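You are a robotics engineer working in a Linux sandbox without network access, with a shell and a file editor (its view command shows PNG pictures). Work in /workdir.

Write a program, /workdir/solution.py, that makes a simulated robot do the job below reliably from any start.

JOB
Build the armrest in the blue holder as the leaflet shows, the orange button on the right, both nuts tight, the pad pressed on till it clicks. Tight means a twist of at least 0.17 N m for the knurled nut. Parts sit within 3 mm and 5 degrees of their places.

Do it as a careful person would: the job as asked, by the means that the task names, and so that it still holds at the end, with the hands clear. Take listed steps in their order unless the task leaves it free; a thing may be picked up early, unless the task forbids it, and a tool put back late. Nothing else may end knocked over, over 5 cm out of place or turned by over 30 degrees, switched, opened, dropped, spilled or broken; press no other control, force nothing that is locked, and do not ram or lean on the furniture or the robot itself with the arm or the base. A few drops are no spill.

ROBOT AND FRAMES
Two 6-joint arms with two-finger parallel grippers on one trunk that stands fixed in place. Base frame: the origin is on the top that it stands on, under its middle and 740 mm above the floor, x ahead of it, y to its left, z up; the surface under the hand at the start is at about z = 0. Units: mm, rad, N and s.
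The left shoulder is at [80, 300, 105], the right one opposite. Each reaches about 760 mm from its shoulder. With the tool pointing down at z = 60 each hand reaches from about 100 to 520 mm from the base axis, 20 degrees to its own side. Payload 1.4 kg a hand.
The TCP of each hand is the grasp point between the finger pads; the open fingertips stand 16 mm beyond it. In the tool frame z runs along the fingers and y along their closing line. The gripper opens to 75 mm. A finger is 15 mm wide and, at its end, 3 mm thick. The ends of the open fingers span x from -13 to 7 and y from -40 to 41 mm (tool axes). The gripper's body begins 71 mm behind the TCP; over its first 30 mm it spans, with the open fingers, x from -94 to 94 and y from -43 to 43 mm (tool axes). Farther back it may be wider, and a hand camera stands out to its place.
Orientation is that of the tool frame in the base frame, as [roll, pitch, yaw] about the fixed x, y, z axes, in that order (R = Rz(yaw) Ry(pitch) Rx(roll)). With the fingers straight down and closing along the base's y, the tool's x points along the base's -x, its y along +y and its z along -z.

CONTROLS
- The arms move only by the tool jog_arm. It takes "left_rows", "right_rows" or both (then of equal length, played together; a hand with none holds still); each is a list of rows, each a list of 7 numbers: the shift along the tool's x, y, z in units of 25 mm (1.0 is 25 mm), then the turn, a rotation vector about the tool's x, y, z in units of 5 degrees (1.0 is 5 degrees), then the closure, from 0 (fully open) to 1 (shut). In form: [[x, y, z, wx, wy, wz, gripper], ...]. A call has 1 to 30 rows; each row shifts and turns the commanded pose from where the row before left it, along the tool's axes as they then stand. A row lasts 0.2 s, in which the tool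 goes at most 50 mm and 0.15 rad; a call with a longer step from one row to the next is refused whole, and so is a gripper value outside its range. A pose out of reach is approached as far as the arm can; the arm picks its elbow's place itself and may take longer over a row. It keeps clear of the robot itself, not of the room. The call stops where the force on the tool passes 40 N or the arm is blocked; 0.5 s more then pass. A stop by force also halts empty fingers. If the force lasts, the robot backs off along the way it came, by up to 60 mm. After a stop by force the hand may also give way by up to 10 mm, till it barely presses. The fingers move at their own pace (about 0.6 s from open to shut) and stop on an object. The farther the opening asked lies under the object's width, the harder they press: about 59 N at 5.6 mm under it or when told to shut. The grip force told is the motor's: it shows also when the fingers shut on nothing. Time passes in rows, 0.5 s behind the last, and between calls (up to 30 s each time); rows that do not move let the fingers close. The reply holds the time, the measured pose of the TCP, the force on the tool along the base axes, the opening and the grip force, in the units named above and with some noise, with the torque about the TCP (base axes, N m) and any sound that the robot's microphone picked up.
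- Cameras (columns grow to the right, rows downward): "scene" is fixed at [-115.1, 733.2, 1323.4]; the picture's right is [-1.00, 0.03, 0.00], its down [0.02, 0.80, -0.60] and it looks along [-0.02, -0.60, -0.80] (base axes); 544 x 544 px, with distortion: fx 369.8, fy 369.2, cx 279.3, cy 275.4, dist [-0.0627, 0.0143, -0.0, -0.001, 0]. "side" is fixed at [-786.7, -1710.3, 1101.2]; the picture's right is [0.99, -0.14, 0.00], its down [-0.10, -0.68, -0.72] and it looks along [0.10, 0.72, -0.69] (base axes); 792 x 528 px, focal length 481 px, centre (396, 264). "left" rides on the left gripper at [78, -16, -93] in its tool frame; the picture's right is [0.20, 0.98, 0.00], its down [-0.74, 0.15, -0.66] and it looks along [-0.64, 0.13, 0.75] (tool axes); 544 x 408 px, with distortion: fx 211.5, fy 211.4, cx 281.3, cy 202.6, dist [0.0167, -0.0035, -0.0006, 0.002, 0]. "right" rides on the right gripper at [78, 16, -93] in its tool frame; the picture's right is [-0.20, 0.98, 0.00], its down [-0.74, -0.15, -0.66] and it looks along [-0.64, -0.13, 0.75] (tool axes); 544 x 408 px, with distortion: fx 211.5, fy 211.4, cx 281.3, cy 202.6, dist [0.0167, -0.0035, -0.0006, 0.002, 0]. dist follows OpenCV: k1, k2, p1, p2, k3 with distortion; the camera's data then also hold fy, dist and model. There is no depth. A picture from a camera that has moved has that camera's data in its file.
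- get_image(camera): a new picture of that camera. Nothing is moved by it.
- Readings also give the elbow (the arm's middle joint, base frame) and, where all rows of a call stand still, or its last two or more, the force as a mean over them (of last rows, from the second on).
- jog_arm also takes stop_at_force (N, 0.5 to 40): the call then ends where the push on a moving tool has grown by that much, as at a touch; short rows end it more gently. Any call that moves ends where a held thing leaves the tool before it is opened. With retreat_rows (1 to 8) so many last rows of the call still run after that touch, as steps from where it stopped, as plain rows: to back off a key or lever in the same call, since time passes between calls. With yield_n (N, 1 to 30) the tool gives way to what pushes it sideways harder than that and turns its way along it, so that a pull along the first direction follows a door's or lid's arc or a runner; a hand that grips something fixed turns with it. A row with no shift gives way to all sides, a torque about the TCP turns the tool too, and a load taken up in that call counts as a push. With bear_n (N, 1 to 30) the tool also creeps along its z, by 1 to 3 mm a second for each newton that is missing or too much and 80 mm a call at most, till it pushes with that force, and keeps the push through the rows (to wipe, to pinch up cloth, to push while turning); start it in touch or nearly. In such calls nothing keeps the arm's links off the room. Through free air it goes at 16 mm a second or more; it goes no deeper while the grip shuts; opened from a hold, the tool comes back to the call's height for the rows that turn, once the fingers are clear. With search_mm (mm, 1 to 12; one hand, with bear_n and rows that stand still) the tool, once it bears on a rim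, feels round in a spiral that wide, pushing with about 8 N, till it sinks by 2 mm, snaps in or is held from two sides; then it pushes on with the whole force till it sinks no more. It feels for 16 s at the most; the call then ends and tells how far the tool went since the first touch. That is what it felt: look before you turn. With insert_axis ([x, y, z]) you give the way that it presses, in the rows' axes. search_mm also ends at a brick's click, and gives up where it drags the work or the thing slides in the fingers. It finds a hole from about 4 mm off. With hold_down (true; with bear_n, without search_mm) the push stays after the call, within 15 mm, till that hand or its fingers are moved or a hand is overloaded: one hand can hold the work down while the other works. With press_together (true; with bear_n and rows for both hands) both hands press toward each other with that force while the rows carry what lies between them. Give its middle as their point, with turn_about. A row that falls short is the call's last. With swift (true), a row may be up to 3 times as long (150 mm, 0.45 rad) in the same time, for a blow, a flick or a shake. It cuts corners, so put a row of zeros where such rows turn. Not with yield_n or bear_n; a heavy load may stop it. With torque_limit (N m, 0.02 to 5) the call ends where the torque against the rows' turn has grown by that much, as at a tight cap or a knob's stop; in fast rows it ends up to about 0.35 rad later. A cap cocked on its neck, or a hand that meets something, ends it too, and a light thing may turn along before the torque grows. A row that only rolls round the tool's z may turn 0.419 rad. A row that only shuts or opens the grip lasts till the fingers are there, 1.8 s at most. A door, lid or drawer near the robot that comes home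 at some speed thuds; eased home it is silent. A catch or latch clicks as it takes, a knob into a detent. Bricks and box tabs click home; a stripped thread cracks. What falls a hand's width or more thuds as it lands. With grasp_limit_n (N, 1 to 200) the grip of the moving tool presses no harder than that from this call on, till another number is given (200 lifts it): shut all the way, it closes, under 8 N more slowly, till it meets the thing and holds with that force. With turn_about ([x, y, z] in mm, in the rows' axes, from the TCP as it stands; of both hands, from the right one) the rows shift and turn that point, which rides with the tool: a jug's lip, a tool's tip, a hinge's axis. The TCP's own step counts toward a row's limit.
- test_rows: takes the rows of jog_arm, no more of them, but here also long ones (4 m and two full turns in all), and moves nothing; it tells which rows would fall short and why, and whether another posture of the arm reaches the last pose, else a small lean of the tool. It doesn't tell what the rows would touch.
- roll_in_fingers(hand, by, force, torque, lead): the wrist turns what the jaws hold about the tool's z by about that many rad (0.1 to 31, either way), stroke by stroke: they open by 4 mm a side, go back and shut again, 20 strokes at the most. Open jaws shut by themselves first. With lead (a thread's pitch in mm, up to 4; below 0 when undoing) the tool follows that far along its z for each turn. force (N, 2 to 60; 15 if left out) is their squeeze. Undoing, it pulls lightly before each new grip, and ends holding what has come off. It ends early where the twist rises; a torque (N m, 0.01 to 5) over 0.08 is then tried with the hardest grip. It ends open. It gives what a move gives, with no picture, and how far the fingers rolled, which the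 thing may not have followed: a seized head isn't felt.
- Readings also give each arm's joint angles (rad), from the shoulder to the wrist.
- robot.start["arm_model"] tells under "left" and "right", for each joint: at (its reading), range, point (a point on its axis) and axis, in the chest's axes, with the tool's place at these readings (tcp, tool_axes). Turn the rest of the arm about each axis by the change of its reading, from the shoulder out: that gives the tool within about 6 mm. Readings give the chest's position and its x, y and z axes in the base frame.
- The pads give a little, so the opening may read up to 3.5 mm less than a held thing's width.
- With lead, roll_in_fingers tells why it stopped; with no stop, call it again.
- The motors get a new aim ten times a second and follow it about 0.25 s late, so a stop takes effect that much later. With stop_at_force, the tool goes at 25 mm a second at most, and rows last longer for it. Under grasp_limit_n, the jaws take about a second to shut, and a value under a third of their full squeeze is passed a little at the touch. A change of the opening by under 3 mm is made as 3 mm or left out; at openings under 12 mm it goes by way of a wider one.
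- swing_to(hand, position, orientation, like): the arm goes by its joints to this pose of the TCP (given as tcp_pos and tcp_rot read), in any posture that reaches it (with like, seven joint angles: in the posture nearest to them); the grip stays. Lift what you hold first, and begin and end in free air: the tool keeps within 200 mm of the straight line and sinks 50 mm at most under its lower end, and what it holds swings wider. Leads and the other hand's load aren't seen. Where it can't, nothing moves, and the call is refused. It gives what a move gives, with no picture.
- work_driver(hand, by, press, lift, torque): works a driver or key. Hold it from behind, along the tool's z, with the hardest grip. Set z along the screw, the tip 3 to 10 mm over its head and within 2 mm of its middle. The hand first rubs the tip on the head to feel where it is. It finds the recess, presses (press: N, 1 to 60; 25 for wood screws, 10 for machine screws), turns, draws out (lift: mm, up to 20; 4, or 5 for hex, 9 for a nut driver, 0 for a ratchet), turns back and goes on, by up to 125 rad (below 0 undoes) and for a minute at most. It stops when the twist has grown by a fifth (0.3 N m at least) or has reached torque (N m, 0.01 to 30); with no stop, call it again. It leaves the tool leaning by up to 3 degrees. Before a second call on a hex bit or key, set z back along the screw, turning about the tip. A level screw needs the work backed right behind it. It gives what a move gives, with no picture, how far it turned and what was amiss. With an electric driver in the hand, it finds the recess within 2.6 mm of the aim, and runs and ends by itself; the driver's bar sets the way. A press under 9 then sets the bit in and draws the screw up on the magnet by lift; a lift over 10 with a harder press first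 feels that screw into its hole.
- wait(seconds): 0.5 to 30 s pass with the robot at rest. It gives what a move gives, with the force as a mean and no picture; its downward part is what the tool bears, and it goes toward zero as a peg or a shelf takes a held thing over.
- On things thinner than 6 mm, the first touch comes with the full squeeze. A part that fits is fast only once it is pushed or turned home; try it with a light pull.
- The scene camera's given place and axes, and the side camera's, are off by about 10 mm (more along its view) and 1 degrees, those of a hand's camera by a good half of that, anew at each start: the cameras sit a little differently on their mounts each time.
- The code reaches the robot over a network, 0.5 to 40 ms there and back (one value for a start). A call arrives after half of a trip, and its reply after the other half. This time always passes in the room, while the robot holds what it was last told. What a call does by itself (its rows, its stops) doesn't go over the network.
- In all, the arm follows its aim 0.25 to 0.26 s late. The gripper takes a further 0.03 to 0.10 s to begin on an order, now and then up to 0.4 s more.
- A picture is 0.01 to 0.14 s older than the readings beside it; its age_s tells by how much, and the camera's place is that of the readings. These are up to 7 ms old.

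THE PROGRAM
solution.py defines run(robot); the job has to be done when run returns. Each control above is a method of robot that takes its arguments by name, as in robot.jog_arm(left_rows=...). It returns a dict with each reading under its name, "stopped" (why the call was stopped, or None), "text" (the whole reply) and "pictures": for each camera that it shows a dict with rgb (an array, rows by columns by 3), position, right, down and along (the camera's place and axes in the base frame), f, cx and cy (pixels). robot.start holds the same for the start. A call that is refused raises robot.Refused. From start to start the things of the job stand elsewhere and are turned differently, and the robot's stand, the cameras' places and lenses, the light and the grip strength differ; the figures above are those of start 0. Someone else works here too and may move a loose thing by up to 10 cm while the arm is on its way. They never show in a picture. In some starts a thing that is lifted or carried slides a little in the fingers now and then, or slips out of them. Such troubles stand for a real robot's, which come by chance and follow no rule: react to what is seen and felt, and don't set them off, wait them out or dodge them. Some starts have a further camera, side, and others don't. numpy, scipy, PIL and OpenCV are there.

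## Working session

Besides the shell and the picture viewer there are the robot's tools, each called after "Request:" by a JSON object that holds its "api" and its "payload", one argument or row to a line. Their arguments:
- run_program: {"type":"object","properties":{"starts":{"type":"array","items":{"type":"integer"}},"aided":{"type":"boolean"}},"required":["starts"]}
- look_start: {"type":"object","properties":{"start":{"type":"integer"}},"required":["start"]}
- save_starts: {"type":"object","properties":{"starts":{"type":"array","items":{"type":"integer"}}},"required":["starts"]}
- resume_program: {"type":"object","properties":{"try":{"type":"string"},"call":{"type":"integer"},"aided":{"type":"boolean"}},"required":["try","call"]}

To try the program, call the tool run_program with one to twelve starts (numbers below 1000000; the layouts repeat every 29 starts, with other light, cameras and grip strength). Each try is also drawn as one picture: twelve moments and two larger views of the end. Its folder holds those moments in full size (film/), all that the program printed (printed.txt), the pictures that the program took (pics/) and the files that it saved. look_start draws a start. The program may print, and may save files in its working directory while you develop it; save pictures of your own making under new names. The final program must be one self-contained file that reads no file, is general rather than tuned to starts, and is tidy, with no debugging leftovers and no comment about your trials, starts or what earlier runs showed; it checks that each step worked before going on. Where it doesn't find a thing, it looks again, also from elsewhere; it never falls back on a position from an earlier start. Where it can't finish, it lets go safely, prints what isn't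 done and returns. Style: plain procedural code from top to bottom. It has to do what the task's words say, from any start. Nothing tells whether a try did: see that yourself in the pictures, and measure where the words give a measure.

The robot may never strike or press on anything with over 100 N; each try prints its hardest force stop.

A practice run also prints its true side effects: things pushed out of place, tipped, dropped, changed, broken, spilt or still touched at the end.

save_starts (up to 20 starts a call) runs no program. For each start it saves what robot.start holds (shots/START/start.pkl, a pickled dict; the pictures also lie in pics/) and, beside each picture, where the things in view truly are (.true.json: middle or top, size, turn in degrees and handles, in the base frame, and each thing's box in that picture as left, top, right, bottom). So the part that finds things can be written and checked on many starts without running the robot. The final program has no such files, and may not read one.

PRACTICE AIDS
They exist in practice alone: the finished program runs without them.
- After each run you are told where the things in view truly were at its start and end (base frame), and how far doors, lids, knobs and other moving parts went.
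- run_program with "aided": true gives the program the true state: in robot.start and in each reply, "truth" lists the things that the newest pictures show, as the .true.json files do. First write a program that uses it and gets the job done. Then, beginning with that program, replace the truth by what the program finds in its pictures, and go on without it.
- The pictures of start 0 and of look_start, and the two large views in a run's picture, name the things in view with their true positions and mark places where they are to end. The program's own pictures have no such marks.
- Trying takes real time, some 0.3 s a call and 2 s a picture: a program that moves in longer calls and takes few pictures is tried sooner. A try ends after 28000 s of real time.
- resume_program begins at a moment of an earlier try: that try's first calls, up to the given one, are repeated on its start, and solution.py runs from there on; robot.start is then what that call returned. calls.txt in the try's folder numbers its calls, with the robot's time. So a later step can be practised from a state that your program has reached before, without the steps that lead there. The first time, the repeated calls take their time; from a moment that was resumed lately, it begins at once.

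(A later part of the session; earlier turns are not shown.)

```bash
cd /workdir; cat src/f_find.py; cat src/h_z_look.py
```

```text
# ---------------------------------------------------------------- finding things

CELL, STEP, WHOLE_TABLE = 3., 4, ((-30, 760), (-640, 640))
ON_TABLE, LOOSE = (1.5, 1.5, 1, .3, .3, 2), (2, 2, 2, 8, 8, 8)


def table_points(shot, level=0.):
    """Where the lines of sight through a coarse grid of pixels come down to the table, or to that level above it."""
    grid = np.mgrid[0:FREE_ROWS:STEP, 0:shot.size[1]:STEP][::-1].transpose(1, 2, 0) + (STEP - 1) / 2
    flat = cv2.undistortPoints(grid.reshape(-1, 1, 2), shot.lens, shot.dist)[:, 0]
    rays = np.c_[flat, np.ones(len(flat))] @ shot.pose[:3, :3].T
    lengths = np.maximum(shot.pose[2, 3] - level - 1, 0) / np.maximum(-rays[:, 2:], .05)
    return (shot.pose[:3, 3] + rays * lengths).reshape(*grid.shape[:2], 3)


def colours_of(shot):
    """Each pixel's colour, as compared with the table's in the same picture."""
    if "colours" not in shot.maps:
        colours = np.log(cv2.GaussianBlur(shot.rgb[:FREE_ROWS].astype(np.float32), (0, 0), .6) + 12) @ OPPONENT.T
        points, table = table_points(shot), np.array([4.85, .12, .22])
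        near = colours[::STEP, ::STEP][norm(points[..., :2] - (300, 0)) < 650]
        for width in (.08, .05, .03, .03):
            weights = np.exp(-(((near - table) / (.4, width / 2, width)) ** 2).sum(1) / 2)
            table = (weights @ near + 5 * table) / (weights.sum() + 5)
        shot.maps["colours"] = colours - table.astype(np.float32)
    return shot.maps["colours"]


def odds_of(colours, mean, spread):
    return np.exp(-(((colours - np.float32(mean)) / np.float32(spread)) ** 2).sum(-1) / 2) / np.prod(spread) ** .5


def likeness(shot, kind, level):
    """Two maps: how likely each pixel shows that kind of thing, and whether nothing known hides that level there."""
    own, table = (odds_of(colours_of(shot), *COLOURS[name]) for name in (kind, "table"))
    likely = own / (own + table + .04 / np.prod(COLOURS[kind][1]) ** .5)
    if level and SHAPES[kind].coiled:  # its colour tells it from the table alone
        likely = busy_map(shot, True)[:FREE_ROWS]
    points = table_points(shot, level)
    clear = unhidden(shot, points.reshape(-1, 3), [thing for thing in state.things.values() if not thing.shape.deck])
    clear = cv2.resize(clear.reshape(points.shape[:2]).astype(np.float32), None, fx=STEP, fy=STEP)[:FREE_ROWS]
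    clear = cv2.erode(clear, np.ones((7, 7), np.uint8))
    return np.dstack([clear * likely, clear]).astype(np.float32)


def presence(views, points):
    """For rows of points, the share of the views in which they have the colour that is sought."""
    total = np.zeros(points.shape[:-1] + (2,))
    for shot, maps in views:
        pixels, seen = project(shot, points)
        nearness = 400 / np.maximum(norm(points - shot.pose[:3, 3]), 250)
        total += sample(maps, pixels) * (seen * nearness ** 2)[..., None]
    return total[..., 0] / (total[..., 1] + .7)


def probes(shape, rest):
    """Points just inside the edges of the resting shape, and points just outside them."""
    shell = max(shape.reach / 6, 5)
    edges = state.rng.choice(len(shape.at), 6000, p=shape.length / shape.length.sum())
    points = shape.at[edges] + state.rng.normal(size=(6000, 3)) * shell * .6
    outside, heights = depth(shape.pieces, points), carry(rest, points)[:, 2]
    inner, outer = outside < -.5, (outside > shell / 3) & (heights > -1)
    if shape.shiny:  # its upright faces mirror the table
        inner &= depth(shape.pieces, points + 4 * rest[2, :3]) > 0
        outer &= abs(heights - np.median(heights[inner])) < shell
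    return points[inner][:50], points[outer][:70]


def floor_under(points, *but):
    """The points straight below these on the table, or on the shelf or the fitted part that is there."""
    floor = points * (1, 1, 0)
    for shelf in standing(*but):
        top = shelf.shape.deck or shelf.name in state.fitted and FLAT_TOPS.get(shelf.name)
        if top:
            level = shelf.pose[2, 3] + top
            inside = depth(shelf.shape.pieces, carry(inverse(shelf.pose), points * (1, 1, 0) + (level - 3) * UP)) < 0
            floor[..., 2] = np.maximum(floor[..., 2], level * (inside & (points[..., 2] > level - 25)))
    return floor


def seeds(views, inner, outer, region, level):
    """The poses in the region (x and y spans) at which the inner points, and not the outer, show the colour."""
    height, radius = np.percentile(inner[:, 2], 40), int(norm(np.vstack([inner, outer])[:, :2]).max() / CELL) + 2
    grid = np.meshgrid(*[np.arange(*span, CELL) for span in region], level, indexing="ij")
    grid = floor_under(np.stack(grid, -1)[:, :, 0])
    free = (room_to(standing() + FOOT_PLATES, grid + UP * max(height, 5), 0.) > 3) & (norm(grid[..., :2]) > 62)
    found = presence(views, grid + UP * height).astype(np.float32)
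    turns, scores = turn(2, np.linspace(0, 2 * np.pi, 2 * radius, endpoint=False)), []
    for R in turns:
        pattern = np.zeros((2 * radius + 1,) * 2, np.float32)
        for points, weight in ((inner, 1), (outer, -.8)):
            np.add.at(pattern, tuple(((points @ R[:2].T / CELL).round().astype(int) + radius).T), weight / len(points))
        scores.append(cv2.filter2D(found, -1, cv2.GaussianBlur(pattern, (0, 0), .8), borderType=cv2.BORDER_CONSTANT))
    best = np.max(scores, 0) * free
    peaks = np.argwhere((best == cv2.dilate(best, np.ones((radius + 3,) * 2, np.uint8))) & (best > best.max() * .4))
    peaks = tuple(peaks[np.argsort(-best[tuple(peaks.T)])[:6]].T)
    return frame(grid[peaks], turns[np.array([score[peaks] for score in scores]).argmax(0)])


def new_thing(name, pose):
    return SimpleNamespace(name=name, shape=SHAPES[name.split()[-1]], pose=pose, hand=None, spread=LOOSE, merit=0.)


def half_turned(shape, pose, axis=2):
    return pose @ frame(shape.middle, turn(axis, np.pi)) @ frame(-shape.middle)


def candidates(views, name, region, level, rest):
    """The likely poses of the named thing in the region, resting that way, as things with a merit."""
    shape, found = SHAPES[KINDS[name]], []
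    inner, outer = probes(shape, rest)
    for seed in seeds(views, carry(rest, inner), carry(rest, outer), region, level):
        near = [view for view in views if project(view[0], carry(seed @ rest, inner))[1].mean() > .4]
        near = sorted(near, key=lambda view: norm((view[0].pose - seed)[:3, 3]))[:10]
        shots = [shot for shot, _ in near]

        def contrast(poses):
            return presence(near, carry(poses, inner)).mean(1) - .8 * presence(near, carry(poses, outer)).mean(1)

        pose, colour = evolve(seed @ frame(R=turn(2, np.arange(50) * np.pi / 25)) @ rest, shape.middle,
                              (shape.reach / 4, shape.reach / 4, 3, 0, 0, 25), [contrast] * 3)
        if colour < .2 or np.median(room_to(standing(), carry(pose, inner), 0., -np.inf)) < 1:
            continue
        if found and colour < .6 * max(thing.colour for thing in found):
            continue
        for flip in range(1 + (shape.spins == 1)):
            thing = new_thing(name, half_turned(shape, pose) if flip else pose)
            comb(shots[:7], thing, (2 + shape.reach / 8, 2 + shape.reach / 8, 2.5, .3, .3, 9))
            fit(shots, [thing], [(5, 5, 4, 1, 1, 6)], reaches=(4, 3), drift=(.01, .01))
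            settle(shots, thing)
            sunk = room_to(standing(), carry(thing.pose, inner), 0., -np.inf).min() < -2
            thing.merit = thing.support * colour * (1 if rest[2, 2] == 1 else .85) * (.3 if sunk else 1)
            thing.colour = colour
            found.append(thing)
    return found


def stand(thing):
    """Stands the thing on what is under it, if it is near one of its ways to rest."""
    shape = thing.shape
    rest = shape.rests[rest_like(shape, thing.pose)]
    floor, lowest = floor_under(carry(thing.pose, shape.middle), thing), carry(thing.pose, shape.corners)[:, 2].min()
    thing.spread = LOOSE
    if lean_of(shape, rest) @ lean_of(shape, thing.pose) > np.cos(14 * DEG) and abs(lowest - floor[2]) < 9:
        likes = spun(shape, thing.pose)[:, :3, :3] @ rest[:3, :3].T
        R = likes[likes[:, 2, 2].argmax()]
        thing.pose, thing.spread = frame(floor, turn(2, heading(R))) @ rest, ON_TABLE


def adjust(shots, thing):
    """Fits a resting thing, and the cameras' places, to the pictures and notes how well they support it."""
    stand(thing)
    close = [shot for shot in shots if norm(carry(thing.pose, thing.shape.middle) - shot.pose[:3, 3]) < 220]
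    for shot in close:
        align(shot, [thing])
    fit(shots, [thing], [np.multiply(thing.spread, (2, 2, 1.5, 1, 1, 2))], reaches=(4, 3, 2, 2),
        drift=(.5 + 1.5 * len(close) / max(len(shots), 1), .1))
    thing.support = support(shots, thing)[0]


def settle(shots, thing):
    """Adjusts the thing and puts the cameras back where they were."""
    drifts = [(stance, stance.drift) for shot in shots for stance in shot.stances.values()]
    adjust(shots, thing)
    for stance, drift in drifts:
        stance.drift = drift
    for shot in shots:
        place_shot(shot)


def lean_of(shape, pose):
    """Which way is up in the shape's axes, as far as it matters for a shape that looks the same when spun."""
    up = pose[2, :3]
    return up if shape.spins == 1 else np.r_[abs(up[:2]), up[2]] if shape.spins == 2 else np.r_[norm(up[:2]), up[2]]


def rest_like(shape, pose):
    """The number of that way to rest which is nearest to the pose."""
    return np.argmax([lean_of(shape, rest) @ lean_of(shape, pose) for rest in shape.rests])


def remember(thing):
    """Counts the thing as found. A nut's faces look alike: on its rim, its top is taken to face as it did before."""
    top = thing.pose[:3, 2]
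    if KINDS[thing.name] == "nut" and top[2] < .5 and top @ state.facing.get(thing.name, top) < 0:
        thing.pose = half_turned(thing.shape, thing.pose, axis=0)
    state.things[thing.name] = thing
    state.missing.pop(thing.name, None)


def forget(thing, places):
    """Counts the thing as missing; it is likely to be near those places."""
    del state.things[thing.name]
    state.missing[thing.name], state.facing[thing.name] = np.array(places), thing.pose[:3, 2]


def find(shots, name, region=WHOLE_TABLE, level=0., least=.45, sure=.67):
    """Seeks a missing thing in the pictures, until it is sure: upright, in its other ways to rest, upright again."""
    views, shape, found = [(shot, likeness(shot, KINDS[name], level)) for shot in shots], SHAPES[KINDS[name]], []
    for rest in shape.rests + shape.leans + shape.rests[:1] * (1 if shape.rests[1:] else 3):
        found = sorted(found + candidates(views, name, region, level, rest), key=lambda thing: -thing.merit)
        if found and found[0].support > sure and found[0].merit > .35 * sure:
            break
    report(name, found)  #DBG
    least *= .65 if level and shape.coiled else 1
    if found and found[0].support > least and found[0].merit > .32 * least:
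        remember(found[0])
    return name in state.things


def crossings(ties):
    """The points in space at which the rays to common features meet."""
    points = [np.zeros((0, 3))]
    for first, second, a, b in ties:
        meet = abs(ray_misses(first, second, a, b)[0]) < 1
        a, b, base = a @ first.pose[:3, :3].T, b @ second.pose[:3, :3].T, second.pose[:3, 3] - first.pose[:3, 3]
        normal = np.cross(a, b)
        length = (np.cross(base, b) * normal).sum(1) / (normal ** 2).sum(1)
        good = meet & (norm(normal) > .15) & (length > 0) & (length < 900)
        points.append(first.pose[:3, 3] + a[good] * length[good, None])
    return np.vstack(points)


def find_leaflet(shots, ties):
    """Finds the leaning sheet that most of the common features lie on."""
    points = crossings(ties)
    points = points[(points[:, 2] > 15) & (points[:, 2] < 265)]
    axes = turn(2, np.arange(-90, 91) * DEG)
    ahead, aside, up = np.moveaxis(points @ axes, -1, 0)
    front = ahead - up * 158 / 265
    votes = np.array([np.convolve(np.histogram(row, 400, (200, 1000))[0], np.ones(4), "same") for row in front])
    if votes.max() < 40:
        return
    best, step = np.unravel_index(votes.argmax(), votes.shape)
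    middle = np.percentile(aside[best][abs(front[best] - 200 - 2 * step) < 5], (1, 99)).mean()
    leaflet = new_thing("leaflet", frame(axes[best] @ (200 + 2 * step + 96, middle, 0), axes[best]))
    comb(shots, leaflet, (22, 22, 3, .3, .3, .7))
    settle(shots, leaflet)
    remember(leaflet)


# ---------------------------------------------------------------- looking

def virtual_shot(hand, q):
    """The picture, without its pixels, that the hand's camera would take from there."""
    arm = state.arms[hand]
    stance = SimpleNamespace(hand=hand, motors=motor_angles(hand, q), way=np.zeros(6), opening=arm.opening,
                             burden=arm.burden, drift=np.zeros(6))
    return place_shot(SimpleNamespace(hand=hand, stances={hand: stance, OTHER[hand]: stance_of(OTHER[hand])},
                                      lens=arm.lens, dist=arm.dist, size=arm.size))


def viewpoints(hand, targets, distances, wanted=200):
    """Random joint angles, clear of everything, from which the camera faces one of the targets; and its way to it."""
    arm, draw, count, found = state.arms[hand], state.rng.uniform, 2000, np.zeros((0, 9))
    for _ in range(wanted // 15):
        target = state.rng.choice(targets, count)
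        R = pointing(np.arctan2(*(target - FOOT[hand]).T[1::-1]) + draw(-1.6, 1.6, count), draw(-10, 105, count) * DEG,
                     draw(-1.9, 1.9, count))
        sight = unit(np.c_[draw(-.4, .4, count), draw(-.65, -.3, count), np.ones(count)]) @ arm.mount[:3, :3].T
        sight *= draw(*distances, (count, 1))
        q = solve_joints(hand, frame(target - (R @ (arm.mount[:3, 3] + sight)[..., None])[..., 0], R))
        able = np.flatnonzero(joint_margin(hand, q) > .05)[:250]
        able = able[travel_room(hand, q[able]) > 20]
        found = np.vstack([found, np.c_[q[able], (R[able] @ sight[able, :, None])[..., 0]]])
        if len(found) >= wanted:
            break
    return found[:wanted, :6], found[:wanted, 6:]


def look_over(hand, points, distances, count, subject=None):
    """Takes pictures from those viewpoints which together pin the points down best."""
    park(OTHER[hand])
    q = viewpoints(hand, points, distances, 150 + 50 * count)[0]
    blockers = [thing for thing in state.things.values() if thing is not subject]
    gains = np.zeros((len(q), len(points), 3, 3), np.float32)
    for i, shot in enumerate(virtual_shot(hand, joints) for joints in q):
        rays = shot.pose[:3, 3] - points
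        weights = unhidden(shot, points, blockers) * unit(rays)[:, 2].clip(0) * (distances[1] / norm(rays)) ** 2
        gains[i] = (np.eye(3) - unit(rays)[:, None] * unit(rays)[..., None]) * weights[:, None, None]
    known, chosen, shots = np.eye(3) * .3, [], []
    for _ in range(min(count, len(q))):
        worth = np.log(np.linalg.det(known + gains)).sum(1)
        worth[chosen] = -np.inf
        chosen.append(worth.argmax())
        known = known + gains[chosen[-1]]
    while chosen:
        nearest = chosen.pop(abs(q[chosen] - state.arms[hand].q).max(1).argmin())
        try:
            travel(hand, q[nearest])
        except Trouble:
            continue
        shots.append(take(hand))
    return shots


# ---------------------------------------------------------------- surveying the table

def spots_in(region, step):
    return np.array([(x, y, 10.) for x in np.arange(region[0][0] + step, region[0][1] - step, step)
                     for y in np.arange(region[1][0] + step, region[1][1] - step / 2, step)])


def calibrate(shots, ties, reaches=(10, 8, 6, 4, 3, 2, 2)):
    """Fits the arms' errors and the places of the things found so far to all the pictures."""
    things = [thing for thing in state.things.values() if thing.name not in ("leaflet", "wall")]
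    for thing in things:
        stand(thing)
    fit(shots, things, [np.multiply(thing.spread, (10, 10, .45, 1, 1, 2)) for thing in things], reaches, ties=ties)
    if "leaflet" in state.things:
        settle(shots, state.things["leaflet"])


def take_stock(shots):
    """Calibrates the arms and finds whatever is still missing, the large things first."""
    ties = common_features(shots)
    if "holder" not in state.things:
        fit(shots, [], [], (30, 30, 20, 20, 14, 10, 7, 5, 3, 2, 2), ties=ties)
    if "leaflet" not in state.things:
        find_leaflet(shots, ties)
    large, middling = ("holder", "pad"), ("column", "cover", "board", "stand", "bracket")
    for names, least in ((large, .45), (middling, .33), (KINDS, .4)):
        for name in names:
            if name in state.missing and name != "leaflet":
                find(shots, name, least=least, sure=.62)
        calibrate(shots, ties)
        if "holder" in state.things and "leaflet" in state.things:
            along = turn(2, heading(state.things["holder"].pose))
            behind_leaflet = state.things["leaflet"].pose[:3, 3] + along @ (110, 0, 0)
            state.things["wall"] = new_thing("wall", frame(behind_leaflet, along))


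def around(points, margin):
    """The region of the table that reaches that far beyond the points."""
    return np.clip(np.c_[points.min(0) - margin, points.max(0) + margin][:2], *np.array(WHOLE_TABLE).T[..., None])


def look_round(region, distances, count):
    """Pictures of a region of the table, up to count from each hand that is near it."""
    spots, shots = spots_in(region, 50), []
    for hand in HANDS:
        own = spots[spots[:, 1] * MIRROR[hand] < 200]
        if len(own) > len(spots) / 3:
            shots += look_over(hand, own, distances, count)
    return shots


def survey():
    """Looks over the table until the holder and the large things are found, and calibrates the arms."""
    shots = []
    for hand in HANDS:
        play(hand, rows_for(hand, [state.arms[hand].motors - (0, .4, 0, 0, 0, 0)]))
    for distances, count in (((250, 520), 13), ((200, 400), 8), ((200, 400), 6)):
        shots += look_round(WHOLE_TABLE, distances, count)
        take_stock(shots)
        if all(SHAPES[KINDS[name]].reach < 40 for name in state.missing):
            break
    if "holder" in state.missing or "leaflet" in state.missing:
        raise Trouble("the holder and the leaflet are not both to be seen")
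    holder = state.things["holder"]
    for hand in HANDS:
        shots += look_over(hand, carry(holder.pose, holder.shape.outline), (120, 240), 4, holder)
    calibrate(shots, common_features(shots), (6, 4, 3, 2, 2))
    note(state.reading)
    for name in list(state.missing):
        if not find(shots, name) and name in ("board", "stand"):
            del state.missing[name]
    borne = [carry(thing.pose, thing.shape.corners) for thing in standing(state.things["wall"]) + FOOT_PLATES]
    state.table = ConvexHull(np.vstack(borne)[:, :2]).equations  # there is table between the things that it bears


def level_at(points):
    """The height of the assembly's top if it is under one of the points, or else zero."""
    level = floor_under(points)[:, 2].max()
    return level if level > 50 else 0.


def seek_on_top(name, last):
    """Whether a part that was last at that point over the assembly is found lying on it."""
    level = level_at(last[None])
    if not level:
        return False
    spots = floor_under(circle(*last, 50, 8) + 10 * UP)
    spots = np.vstack([spots[spots[:, 2] > level - 15], (*last[:2], level)]) + 5 * UP
    shots = sum((look_over(hand, spots, (120, 220), 3) for hand in HANDS), [])
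    for shot in shots:
        align(shot, assembly())
    fit(shots, assembly(), [ON_SEAT] * len(assembly()), drift=NEW_STANCE)
    return find(shots, name, around(last[None], 45), level)


def seek(name):
    """Looks for a missing part: round where it was last, on the assembly and on the table, then all over the table."""
    last = state.missing[name]
    if last is not None and seek_on_top(name, last[-1]):
        return
    rounds = [(WHOLE_TABLE, (200, 400), 10), (WHOLE_TABLE, (150, 330), 13)]
    if last is not None:
        rounds = [(around(last, 150), (170, 320), count) for count in (5, 8)] + rounds
    for region, distances, count in rounds:
        if find(look_round(region, distances, count), name, region):
            return
    raise Trouble(f"the {name} is nowhere to be seen")


def find_hole(shots, column):
    """Turns the column's model end for end if the hole for the button shows better on the other side."""
    adjust(shots, column)
    poses, shown = (column.pose, half_turned(column.shape, column.pose)), []
    for pose in poses:
        column.pose = pose
        shown.append(support(shots, column, holes_only=True)[0])
    print("  holes", np.array(shown))  #DBG
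    column.pose = poses[int(shown[1] > shown[0] + .15)]


def inspect(name):
    """Makes sure from close by where a loose part is and how it rests."""
    thing = state.things[name]
    shape, outline = thing.shape, carry(thing.pose, thing.shape.outline)
    hand = min(HANDS, key=lambda hand: abs(norm(outline.mean(0) - FOOT[hand]) - 250))
    shots = look_over(hand, outline, (125 + shape.reach / 2, 180 + shape.reach), 3, thing)
    settle(shots, thing)
    if shape.spins == ROUND or thing.support < .62:
        forget(thing, outline)
        if not find(shots, name, around(outline, 20), level_at(outline), least=.45 if shape.coiled else .52, sure=1):
            raise Trouble(f"the {name} is not where it was")
    thing = state.things[name]
    print("  inspect", name, hand, len(shots), carry(thing.pose, shape.middle), round(np.arccos(thing.pose[2, 2]) / DEG), thing.spread is LOOSE, round(thing.support, 2))  #DBG
    if name == "column":
        find_hole(shots, thing)
```

```bash
cd /workdir; cat src/i_handle.py
```

```text
# ---------------------------------------------------------------- watching

IN_HAND, SLIP = (2.5, 1.5, 2.5, 2.5, 4, 2.5), (6, .3, 6, .5, 6, .5)
ON_SEAT, NEW_STANCE, SAME_STANCE = (.5, .5, .2, .2, .2, .4), (3, .45), (1.2, .25)
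BETWEEN_PADS = np.array([0., 0., 5.])


def assembly():
    """The holder and the parts that have been fitted, the last one first."""
    return [state.things[name] for name in ["holder", *state.fitted][::-1]]


def share_seen(shot, thing, point, radius):
    """The share of the thing's edges round about a point that the camera sees."""
    weights = thing.shape.length / (1 + (norm(carry(pose_in(shot, thing), thing.shape.at) - point) / radius) ** 4)
    return weights[visible_edges(shot, thing)[0]].sum() / weights.sum()


def take_post(hand, base, joint, tool_poses, first_eye):
    """Puts this hand where its camera sees the joint from another side than the first eye does.

    It keeps clear of the other hand at those poses.
    """
    worker = state.arms[OTHER[hand]]
    thing, first_sight = worker.load, unit(joint - first_eye)
    centres, radii = padded(*arm_balls(worker.hand, solve_joints(worker.hand, np.array(tool_poses)), FULL_OPENING))
    swept = np.column_stack([centres.reshape(-1, 3), np.tile(radii, len(centres))])
    outline = carry(np.array(tool_poses) @ thing.pose, thing.shape.outline).reshape(-1, 3)
    swept = np.vstack([swept, np.c_[outline, np.full(len(outline), 12)]])
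    for distances in ((130, 220), (190, 300), (280, 420)):
        q, sights = viewpoints(hand, joint[None], distances, 300)
        clear = room_between(*padded(*arm_balls(hand, q, state.arms[hand].opening)), swept) > 5
        q, sights = q[clear], sights[clear]
        sideways = np.cross(unit(sights), first_sight)
        worth = (norm(sideways) + 2 * abs(sideways[:, 2])) * norm(sights[:, :2]) / norm(sights) ** 2
        ranked = []
        for i in np.argsort(-worth)[:30]:
            shot = virtual_shot(hand, q[i])
            seen = [share_seen(shot, part, joint, 10 + thing.shape.reach / 2) for part in (thing, base)]
            ranked.append((worth[i] * np.prod(seen), i))
        for merit, i in sorted(ranked, reverse=True)[:3]:
            try:
                if merit > 0:
                    return travel(hand, q[i])
            except Trouble:
                continue
    return None


def fit_at_assembly(shots, thing, spread, fresh):
    """Fits a thing, and the cameras' places, to pictures that show it near the assembly."""
    built = [part for part in assembly() if part is not thing]
    for shot in shots if fresh else ():
        align(shot, built)
    fit(shots, [thing, *built], [spread] + [ON_SEAT] * len(built), (7, 6, 5, 4, 3, 2, 2) if fresh else (5, 3, 2, 2),
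        NEW_STANCE if fresh else SAME_STANCE, blind=.3)


def as_reached(shot, pose):
    """A pose that the picture shows, in terms of the joint readings of the arm that took it."""
    stance = shot.stances[shot.hand]
    return linkage(shot.hand, stance.q)[2] @ inverse(stance.pose) @ pose


# ---------------------------------------------------------------- picking up and setting down

GRIP_TOLERANCE = np.array([1.5, 1.5, 1.2, .03, .03, .03])


def back_off(hand, opening, by=BACK_OFF):
    """Opens the fingers and draws them back."""
    arm = state.arms[hand]
    set_fingers(hand, opening)
    while by > 5 and joint_margin(hand, solve_joints(hand, backed(arm.pose, by))) < .03:
        by -= 8
    glide(hand, gap(arm.pose, backed(arm.pose, by)), step=14)


def unload(hand):
    """Counts the hand as empty; returns what it held."""
    arm = state.arms[hand]
    thing, arm.load, arm.burden = arm.load, None, np.zeros(4)
    thing.pose, thing.hand = arm.pose @ thing.pose, None
    return thing


def check_grip(hand):
    """Gives the held thing up for lost if the fingers have shut."""
    arm = state.arms[hand]
    if arm.opening < arm.grip * .4:
        thing = unload(hand)
        forget(thing, [thing.origin, thing.pose[:3, 3]])
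        raise Trouble(f"the {thing.name} has slipped out of the fingers")


def pick_up(thing, move):
    """Grips the thing as planned and lifts it."""
    hand, arm = move.hand, state.arms[move.hand]
    park(OTHER[hand])
    hold, expected = move.hold, thing.pose
    arm.closure = 1 - opening_for(move.width) / FULL_OPENING
    travel(hand, solve_joints(hand, backed(thing.pose @ hold)))
    for stand_off in (12, 0):
        shot = take(hand)
        recover([shot], thing, thing.spread, (3, 3, 1.5, .3, .3, 1), [thing.pose], .55)
        shown, length = support([shot], thing)
        print("  pick", thing.name, np.array((shown, length)), gap(expected, thing.pose) / (1, 1, 1, DEG, DEG, DEG), state.robot.n)  #DBG
        if shown < (.2 if thing.shape.coiled else .48) and length > 30:
            thing.pose = expected
            raise Trouble(f"the {thing.name} is not where it was")
        thing.pose, arm.stance.drift = as_reached(shot, thing.pose), np.zeros(6)
        steer(hand, backed(thing.pose @ hold, stand_off), GRIP_TOLERANCE * (1 + stand_off / 6))
    arm.grip = set_fingers(hand, 0)
    print("  width", arm.grip, gap(arm.pose, thing.pose @ hold))  #DBG
    if not max(move.width - 4.5, 2) < arm.grip < move.width + 2:
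        back_off(hand, max(opening_for(move.width), min(arm.grip + 8, FULL_OPENING)))
        raise Trouble(f"the {thing.name} is not between the fingers")
    thing.origin, held = thing.pose[:3, 3], inverse(arm.pose) @ thing.pose
    thing.pose = shifted(inverse(hold), (held @ hold)[:3, 3] * (1, 0, 1))
    thing.hand, arm.load = hand, thing
    arm.burden = thing.shape.mass * np.r_[carry(thing.pose, thing.shape.centre), 1]
    forget_lag(arm, LOAD_FIGURE)
    glide(hand, np.r_[0, 0, 36, 0, 0, 0.])
    look_at_load(hand)


def look_at_load(hand, shots=None):
    """Measures, by default with the hand's own camera, how the held thing sits; returns how far it has slid."""
    check_grip(hand)
    arm = state.arms[hand]
    thing, before = arm.load, arm.load.pose
    swings = np.array((0, 0, 14, -14, 28, -28, 42, -42, 56, -56, 70, -70, 84, -84)) * DEG
    guesses = frame(BETWEEN_PADS, turn(1, swings)) @ frame(-BETWEEN_PADS) @ before
    recover(shots or [take(hand)], thing, IN_HAND, SLIP, [] if thing.shape.coiled else guesses, .72)
    arm.burden = thing.shape.mass * np.r_[carry(thing.pose, thing.shape.centre), 1]
    print("  in hand", round(thing.support, 2), gap(before, thing.pose) / (1, 1, 1, DEG, DEG, DEG), state.robot.n)  #DBG
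    return norm(carry(thing.pose, thing.shape.corners) - carry(before, thing.shape.corners)).max()


def let_go(hand):
    """Opens the fingers round the held thing and draws them back."""
    arm = state.arms[hand]
    check_grip(hand)
    arm.burden = np.zeros(4)
    drive(hand, arm.motors[None])
    others, openings = standing(), [opening_for(arm.grip + 1, spare) for spare in SPARES]
    unload(hand)
    rooms = [ease(room_to(others, centres, radii, -np.inf), radii)
             for centres, radii in (arm_balls(hand, arm.q, opening) for opening in openings)]
    back_off(hand, openings[(np.minimum(rooms, .45) + SPARES / 100).argmax()])


def costs_at(hand, goals, rise):
    """How awkward it is to lower the held thing by rise onto each of the goals and to let go of it there."""
    arm = state.arms[hand]
    tools, path = goals @ inverse(arm.load.pose), ((0, 0), (BACK_OFF, 0), (0, rise))
    return awkwardness(hand, tools, path, arm.opening + 7, standing(), arm.load.shape.mass)


def aim_for(hand, goal, rise):
    """Of the like poses of the held thing at the goal, the one that suits the arm best."""
    thing = state.arms[hand].load
    goals = spun(thing.shape, goal)
    tools = along_path(goals @ inverse(thing.pose), ((0, 0), (0, rise)))
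    margins = joint_margin(hand, solve_joints(hand, tools)).min(0)
    if margins.max() < .02:
        raise Trouble(f"the {thing.name} is held in a way that does not suit its place")
    costs = np.min([costs_at(hand, shifted(goals, UP * short), rise - short) + 4 * short for short in (0, 2.5, 5)], 0)
    return goals[costs.argmin() if np.isfinite(costs.min()) else margins.argmax()]


def hover(hand, goal, rise, more=(0,)):
    """Carries the held thing to rise above the goal, or more if it can; returns the like of the goal that it chose."""
    thing = state.arms[hand].load
    for _ in range(4):
        goal = aim_for(hand, goal, rise)
        q = solve_joints(hand, shifted(goal, UP * np.add(rise, more)[:, None]) @ inverse(thing.pose))
        travel(hand, q[joint_margin(hand, q) > .02][0])
        if look_at_load(hand) < 8:
            return goal
    raise Trouble(f"the {thing.name} keeps sliding in the fingers")


def set_on_table(hand, spot):
    """Lowers the held thing until the table bears it and lets go."""
    arm = state.arms[hand]
    park(OTHER[hand])
    thing, spot = arm.load, hover(hand, spot, 25)
    steer(hand, shifted(spot, UP * 5) @ inverse(thing.pose), GRIP_TOLERANCE * 1.5)
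    glide(hand, gap(arm.pose, shifted(spot, UP * -3) @ inverse(thing.pose)), step=4, free=False)
    print("  on table", gap(arm.pose @ thing.pose, spot))  #DBG
    let_go(hand)
    thing.pose, thing.spread = shifted(spot, (thing.pose - spot)[:3, 3] * (1, 1, 0)), ON_TABLE


def lift_clear(hand):
    """Lifts the held thing off whatever it is on."""
    arm, rises = state.arms[hand], np.arange(0., 140, 5)
    look_at_load(hand)
    tools = shifted(arm.pose, UP * rises[:, None])
    room = room_to(standing(), carry(tools @ arm.load.pose, arm.load.shape.outline), 0.).min(-1)
    room[joint_margin(hand, solve_joints(hand, tools)) < .03] = -np.inf
    if room[0] < 8 and np.isfinite(room.max()):
        glide(hand, np.r_[UP * rises[room.clip(None, 8).argmax()], 0, 0, 0], free=False)


def put_down(hand):
    """Sets the held thing on a free part of the table; if the grip allows no better, aslant, to settle by itself."""
    thing = state.arms[hand].load
    lift_clear(hand)
    for slant in (0, 20, 40, 70):
        spots = free_spots(thing, 200, range(len(thing.shape.rests)))
        axes = turn(2, state.rng.uniform(0, 2 * np.pi, len(spots)))
        spots = frame(spots[:, :3, 3], axes @ turn(0, slant * DEG) @ axes.transpose(0, 2, 1) @ spots[:, :3, :3])
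        spots = shifted(spots, -UP * carry(spots, thing.shape.corners)[..., 2:].min(1))
        costs = costs_at(hand, spun(thing.shape, spots), 25).min(-1) - 4 * spots[:, 2, 2]
        if costs.min() < RISKY / 2:
            set_on_table(hand, spots[costs.argmin()])
            return slant and forget(thing, [thing.pose[:3, 3]])
    raise Trouble(f"there is no place to put the {thing.name} down")


# ---------------------------------------------------------------- guiding a part onto its seat

def worst_support(shots, things):
    """The support for the things in that picture which shows enough of them and bears them out least."""
    shown, lengths = np.array([[support([shot], thing) for thing in things] for shot in shots]).T
    return ((shown * lengths).sum(0) / (lengths.sum(0) + 1e-6))[lengths.sum(0) > 40].min(initial=1.)


def nearer_or_farther(thing, pose, by):
    """The pose of a held thing, shifted along the line of sight of the hand's own camera, which can hardly tell."""
    return shifted(pose, by * unit(carry(pose, thing.shape.middle) - state.arms[thing.hand].mount[:3, 3]))


def find_coil(shots, thing):
    """Moves a held spring along its own camera's line of sight to where the other pictures show it best."""
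    start, ranked = thing.pose, []
    for by in np.arange(-5., 6):
        thing.pose = nearer_or_farther(thing, start, by)
        shown, length = support(shots[1:], thing)
        ranked.append((shown * length / (length + 10) - .02 * abs(by), by))
    thing.pose = nearer_or_farther(thing, start, max(ranked)[1])
    fit_at_assembly(shots, thing, np.multiply(IN_HAND, .5), fresh=False)


def locate(hand, shots, fresh):
    """Fits the held thing and the assembly to pictures, the hand's own one first; returns how well they agree."""
    thing, stances = state.arms[hand].load, [shot.stances[shot.hand] for shot in shots]
    parts = [thing, *assembly()]

    def estimate():
        return [part.pose for part in parts], [stance.drift for stance in stances]

    def go_back_to(poses, drifts):
        for part, pose in zip(parts, poses):
            part.pose = pose
        for stance, drift in zip(stances, drifts):
            stance.drift = drift
        for shot in shots:
            place_shot(shot)

    if thing.shape.coiled and not fresh:  # its outline is so vague that fit after fit would wander off
        thing.pose = thing.first_seen
    best = first = -1, *estimate()
    for attempt in range(3):
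        if attempt == 1:
            go_back_to(first[1], [0 * drift for drift in first[2]])
        if attempt == 2 and not thing.shape.coiled:
            look_at_load(hand, shots)
        for shot in shots[1:] if attempt == 2 else ():
            align(shot, [thing], 11)
        fit_at_assembly(shots, thing, np.multiply(IN_HAND, .5), fresh or attempt)
        merit = min(worst_support(shots, [thing]) + .3 * thing.shape.coiled, worst_support(shots, assembly()) + .05)
        if merit - .04 * attempt > best[0]:
            best = merit - .04 * attempt, *estimate()
        go_back_to(*best[1:])
        if best[0] > .64:
            break
    if fresh and thing.shape.coiled:
        find_coil(shots, thing)
        thing.first_seen = thing.pose
    return best[0]


def bring_over(hand, base, step):
    """Takes the held thing to just above the base and posts the other hand to watch; returns the seat on the base."""
    arm, watcher = state.arms[hand], OTHER[hand]
    low = hover(hand, shifted(base.pose @ step.seat, UP * step.stop), step.entry + 7 - step.stop, (25, 15, 5, 0))
    seat, tool = shifted(low, -UP * step.stop), low @ inverse(arm.load.pose)
    height, joint = (arm.pose @ arm.load.pose - seat)[2, 3], seat[:3, 3] + UP * step.entry
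    steer(hand, shifted(tool, UP * (min(step.entry + 12, height) - step.stop)), GRIP_TOLERANCE * 3)
    seat, shots = inverse(base.pose) @ seat, [take(hand)]
    for _ in range(1 if support(shots, base)[1] > 80 else 2):
        take_post(watcher, base, joint, [arm.pose, tool, backed(tool)], shots[-1].pose[:3, 3])
        shots.append(take(watcher))
    return seat, shots


def measure(hand, base, seat, first_shots=None):
    """Looks with both cameras; returns the nudge that would seat the held thing, and where that thing is."""
    check_grip(hand)
    thing, shots = state.arms[hand].load, first_shots or [take(hand), take(OTHER[hand])]
    merit = locate(hand, shots, fresh=bool(first_shots))
    now = pose_in(shots[0], thing)
    error = gap(now, base.pose @ seat)
    print("  guide", thing.name, (error / (1, 1, 1, DEG, DEG, DEG)).round(1), [[float(round(support([s], t)[0], 2)) for s in shots] for t in (thing, base)], round(merit, 2), state.robot.n)  #DBG
    if merit < (.3 if thing.shape.coiled else .42):
        raise Trouble(f"the pictures do not show clearly where the {thing.name} is")
    if norm(error[:2]) > 30 or norm(error[3:5]) > 14 * DEG:
        raise Trouble(f"the {thing.name} has slid in the fingers")
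    return error, now[:3, 3]


def enter(hand, base, seat, step, shots):
    """Lines the held thing up above the point where it meets the base, and lowers it a little beyond that point."""
    shape = state.arms[hand].load.shape
    tolerance = np.array([step.play, step.play, 2.5, .02, .02, .1 if shape.spins == ROUND else step.play / shape.reach])
    for attempt in range(12):
        error, point = measure(hand, base, shifted(seat, (step.ahead, 0, 0)), None if attempt else shots)
        high = -error[2] > step.entry + 7
        ready = attempt and not high and (abs(error / tolerance)[[0, 1, 3, 4, 5]] < 1 + attempt / 8).all()
        error[2] += max(step.entry - 7, step.stop) if ready else step.entry + 3.5
        tolerance[2] = 1.2 if high else 2.5
        if trim(hand, error, point, tolerance, free=not ready and error[2] < 2.5):
            break
        if ready:
            return
    raise Trouble(f"the {step.name} cannot be lined up")


def lower(hand, base, seat, step):
    """Lowers the held thing along its guide as long as it follows; returns whether it got down, and its height."""
    lowest, eased, stalls, leeway = np.inf, False, 0, 3. if state.arms[hand].load.shape.coiled else 6.5
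    for _ in range(10):
        error, point = measure(hand, base, seat)
        height, aside = -error[2], norm(error[:2])
        stalled, inside = height > lowest - .5, height < step.entry - 2.5
        if aside < leeway and height < step.stop + (min(4, step.entry / 3) if stalled else 1.2):
            return True, height
        stalls = stalls + 1 if stalled else 0
        if aside > (2 + step.play + (step.entry - height) / 30 if inside else 1.5 * step.play) or stalls > 4 * inside:
            break
        askew = inside and norm(error[3:5]) > .025 and not eased
        down = 0 if askew else min(height - step.stop + 3, 8 + (step.entry - height) * .6 if inside else 4)
        lowest, eased = min(lowest, height), askew
        if glide(hand, np.r_[error[:2], -down, error[3:]], point, step=5, free=False):
            raise Trouble(f"the {step.name} was stopped on its way down")
    return False, height


def slide_on(hand, base, seat, step, shots):
    """Lines the held thing up and lowers it as far as the step says, backing up where it meets the rim."""
    thing = state.arms[hand].load
    for attempt, by in enumerate((0, 2.5, -5)):
        if attempt and thing.shape.coiled:
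            thing.first_seen = nearer_or_farther(thing, thing.first_seen, by)
        enter(hand, base, seat, step, None if attempt else shots)
        down, height = lower(hand, base, seat, step)
        if down:
            return
        glide(hand, np.r_[UP * (step.entry + 9 - height), 0, 0, 0], free=False)
    raise Trouble(f"the {step.name} does not go onto the {step.base}")


def guide_on(hand, step):
    """Guides the held thing onto its base and lets go; after a failure the other hand watches from elsewhere."""
    base = state.things[step.base]
    for tries_left in (2, 1, 0):
        seat, shots = bring_over(hand, base, step)
        try:
            slide_on(hand, base, seat, step, shots)
            return let_go(hand)
        except Trouble as trouble:
            if not (tries_left and state.arms[hand].load):
                raise
            print(f"Trying again: {trouble}.")
            lift_clear(hand)
            park(OTHER[hand])
```

```bash
cd /workdir; cat dev/x_job.py; cat dev/spy.py; cat dev/build.py; cat runs/054_start198/printed.txt; cat runs/054_start192/printed.txt | head -5; cat runs/054_start194/printed.txt
```

```text
def save_shots(shots, name='shots.pkl'):
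    pickle.dump((freeze(), [{k: v for k, v in vars(s).items() if k not in ('tones', 'maps')} for s in shots]), open(name, 'wb'))
def report(name, found, _r=report):
    if 'holder' in state.things and state.robot.n > 60: _r(name, found)
_find = find
def find(shots, name, region=WHOLE_TABLE, level=0., **kw):
    if state.robot.n > 60: save_shots(shots, f'find_{state.robot.n}_{name[:3]}.pkl')
    return _find(shots, name, region, level, **kw)
_stock = take_stock
def take_stock(shots):
    save_shots(shots); _stock(shots)
    print(' '.join(f"{n[:3]} {support(shots, x)[0]:.2f}" + ('L' if x.spread is LOOSE else '') + (f' t{np.arccos(x.pose[2,2])/DEG:.0f}' if x.pose[2, 2] < .99 else '') + ';' for n, x in state.things.items() if n != 'wall'), 'MISSING', list(state.missing))
def run(robot):
    import resource, sys, re
    out, sys.stdout = sys.stdout, open('log.txt', 'w', buffering=1)
    try:
        if RESUME:
            state.robot = Spy(robot); state.robot.n = thaw(RESUME); note(robot.start)
            if globals().get('DROP'):
                state.robot.n = DROP
                for h in HANDS:
                    state.arms[h].closure = 1 - state.arms[h].opening / 75
                    if state.arms[h].load: t = unload(h); forget(t, [globals().get('AT', t.pose[:3, 3])])
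                    command_anew(h)
        else:
            connect(Spy(robot)); state.done = []; survey(); checkpoint('survey')
        for step in STEPS.values():
            if step.name in state.done: continue
            if globals().get('UNTIL') == step.name: return
            if globals().get('FLIP') == step.name: state.fitted.remove(step.name); turn_over(state.things[step.name]); checkpoint('flipped')
            held = [h for h in HANDS if state.arms[h].load]
            if held:
                thing = state.arms[held[0]].load; guide_on(held[0], step)
                if is_seated(step, thing.pose): state.fitted.append(step.name)
            if step.name not in state.fitted:
                fit_part(step)
                if KINDS[step.name] in ('nut', 'pad'): checkpoint(step.name + '_loose')
            if KINDS[step.name] == "nut": tighten(state.things[step.name])
            if step.name == "pad": press_pad()
            state.done.append(step.name); checkpoint(step.name)
        withdraw()
        print('ALL DONE')
    except Exception: traceback.print_exc(file=__import__('sys').stdout)
    finally:
        dump(); sys.stdout = out; L = open('log.txt').read().split('\n')
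        print(' / '.join(l.strip().replace('Trying again: the ', '')[:70] for l in L if re.match(r'Trying|   STOP|   SOUND|   SHORT|REFUSED|ALL|.*(Error|Trouble)', l))[-700:])
        print('done', len(state.done), 'calls', state.robot.n, 'cpu', round(time.process_time()), 'MB', resource.getrusage(resource.RUSAGE_SELF).ru_maxrss // 1024)
import base64, zlib, traceback
class Spy:
    """counts and logs the calls"""
    def __init__(s, robot, n=0): s.r, s.n, s.start, s.Refused = robot, n, robot.start, robot.Refused
    def __getattr__(s, name):
        def call(**kw):
            try: r = getattr(s.r, name)(**kw)
            except s.r.Refused as e:
                print('REFUSED', name, e); raise
            s.n += 1
            if name != 'get_image':
                if r.get('stopped'): print('   STOP', s.n, r['stopped'])
                if 'out of reach' in r['text']: print('   SHORT', s.n, r['text'][r['text'].find('out of reach'):].split('\n')[0])
                for l in r['text'].split('\n'):
                    if 'leant' in l: print('   SOUND', s.n, l)
                i = r['text'].find('heard:')
                if i >= 0: print('   SOUND', s.n, r['text'][i:i + 100].split('\n')[0])
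            LOG.append(dict(n=s.n, name=name, kw=kw, r={k: v for k, v in r.items() if k != 'pictures'}))
            return r
        return call
def freeze():
    things = {k: {**vars(t), 'shape': [n for n, s in SHAPES.items() if s is t.shape][0]} for k, t in state.things.items()}
    arms = {h: {**vars(a), 'load': a.load and a.load.name, 'stance': None} for h, a in state.arms.items()}
    extra = {k: v for k, v in vars(state).items() if k not in ('robot', 'things', 'arms', 'shots', 'reading')}
    return pickle.dumps((getattr(state.robot, 'n', 0), things, arms, extra))
def thaw(blob):
    n, things, arms, extra = pickle.loads(blob)
    state.things = {k: SimpleNamespace(**{**t, 'shape': SHAPES[t['shape']]}) for k, t in things.items()}
    state.arms = {h: SimpleNamespace(**{'visited': [PARKED], 'stops': [], 'bias': np.zeros(3), **a, 'load': a['load'] and state.things[a['load']]}) for h, a in arms.items()}
    vars(state).update(extra)
    return n
def checkpoint(name):
    open(f'ck_{name.replace(" ", "_")}.pkl', 'wb').write(freeze()); print('== checkpoint', name, 'call', state.robot.n, 't', state.reading['t'], 'cpu', round(time.process_time()))
_take, _fit = take, fit
def take(hand):
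    s = _take(hand); s.n = getattr(state.robot, 'n', 0); return s
FITS = []
def fit(shots, things, spreads, *a, **kw):
    if a: kw["reaches"] = a[0]
    rec = None
    if len(shots) <= 2 and kw.get('drift') != (.01, .01):
        rec = dict(state=freeze(), shots=pickle.dumps([{k: v for k, v in vars(s).items() if k not in ('rgb', 'tones', 'colours', 'maps')} for s in shots]), things=[getattr(t, 'name', '') for t in things], spreads=spreads, kw={k: v for k, v in kw.items() if k != 'others'}, n=getattr(shots[-1], 'n', 0))
    out = _fit(shots, things, spreads, **kw)
    if rec: rec['after'] = [t.pose for t in things]; rec['drift'] = {h: s.drift for h, s in shots[-1].stances.items()}; FITS.append(rec)
    return out
LAGS = []
_learn = learn_lag
def learn_lag(hand, command, ways, moved):
    a = state.arms[hand]; LAGS.append(dict(hand=hand, command=command, ways=ways, moved=moved, motors=a.motors, burden=a.burden, load=a.load and a.load.name, lag=a.lag, n=state.robot.n))
    _learn(hand, command, ways, moved)
def dump(): pickle.dump((LOG, FITS), open('log.pkl', 'wb')); pickle.dump(LAGS, open('lags.pkl', 'wb'))
"""build.py [extra dev files...] [ck=path] [NAME=value]: concatenates src/*.py (+ dev files) into solution.py and dev/sol.py"""
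import sys,glob,os,pickle
os.chdir('/workdir')
src=''.join(open(f).read() for f in sorted(glob.glob('src/*.py')))
open('dev/sol.py','w').write(src)
args=sys.argv[1:]
if args==['final']: open('solution.py','w').write(''.join(l for l in src.splitlines(True) if '#DBG' not in l))
elif args:
    extra='\n\nRESUME = None\n'
    for a in args:
        if a.startswith('ck='):
            b=open(a[3:],'rb').read(); extra+=f'RESUME = {b!r}\n'; print('resume call',pickle.loads(b)[0])
        elif '=' in a: extra+=a+'\n'
    extra+=''.join('\n\n'+open('dev/'+f).read() for f in args if '=' not in f)
    open('solution.py','w').write(src+extra)
Done: the bracket.
Done: the sleeve.
Done: the column.
Done: the button.
Done: the spring.
Done: the cover.
Trying again: the first nut is not where it was.
Done: the first nut.
Done: the second nut.
Trying again: the pad is held in a way that does not suit its place.
Trying again: the pad is held in a way that does not suit its place.
Trying again: the pad is not where it was.
Trying again: the pad is not where it was.
Stopped because the pad is nowhere to be seen. Not done: pad.
Trying again: no grip on the button leads to its seat.
Trying again: no grip on the button leads to its seat.
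Trying again: no grip on the button leads to its seat.
Trying again: no grip on the button leads to its seat.
Trying again: no grip on the button leads to its seat.
Stopped because the bracket is nowhere to be seen. Not done: bracket, sleeve, column, button, spring, cover, first nut, second nut, pad.
```

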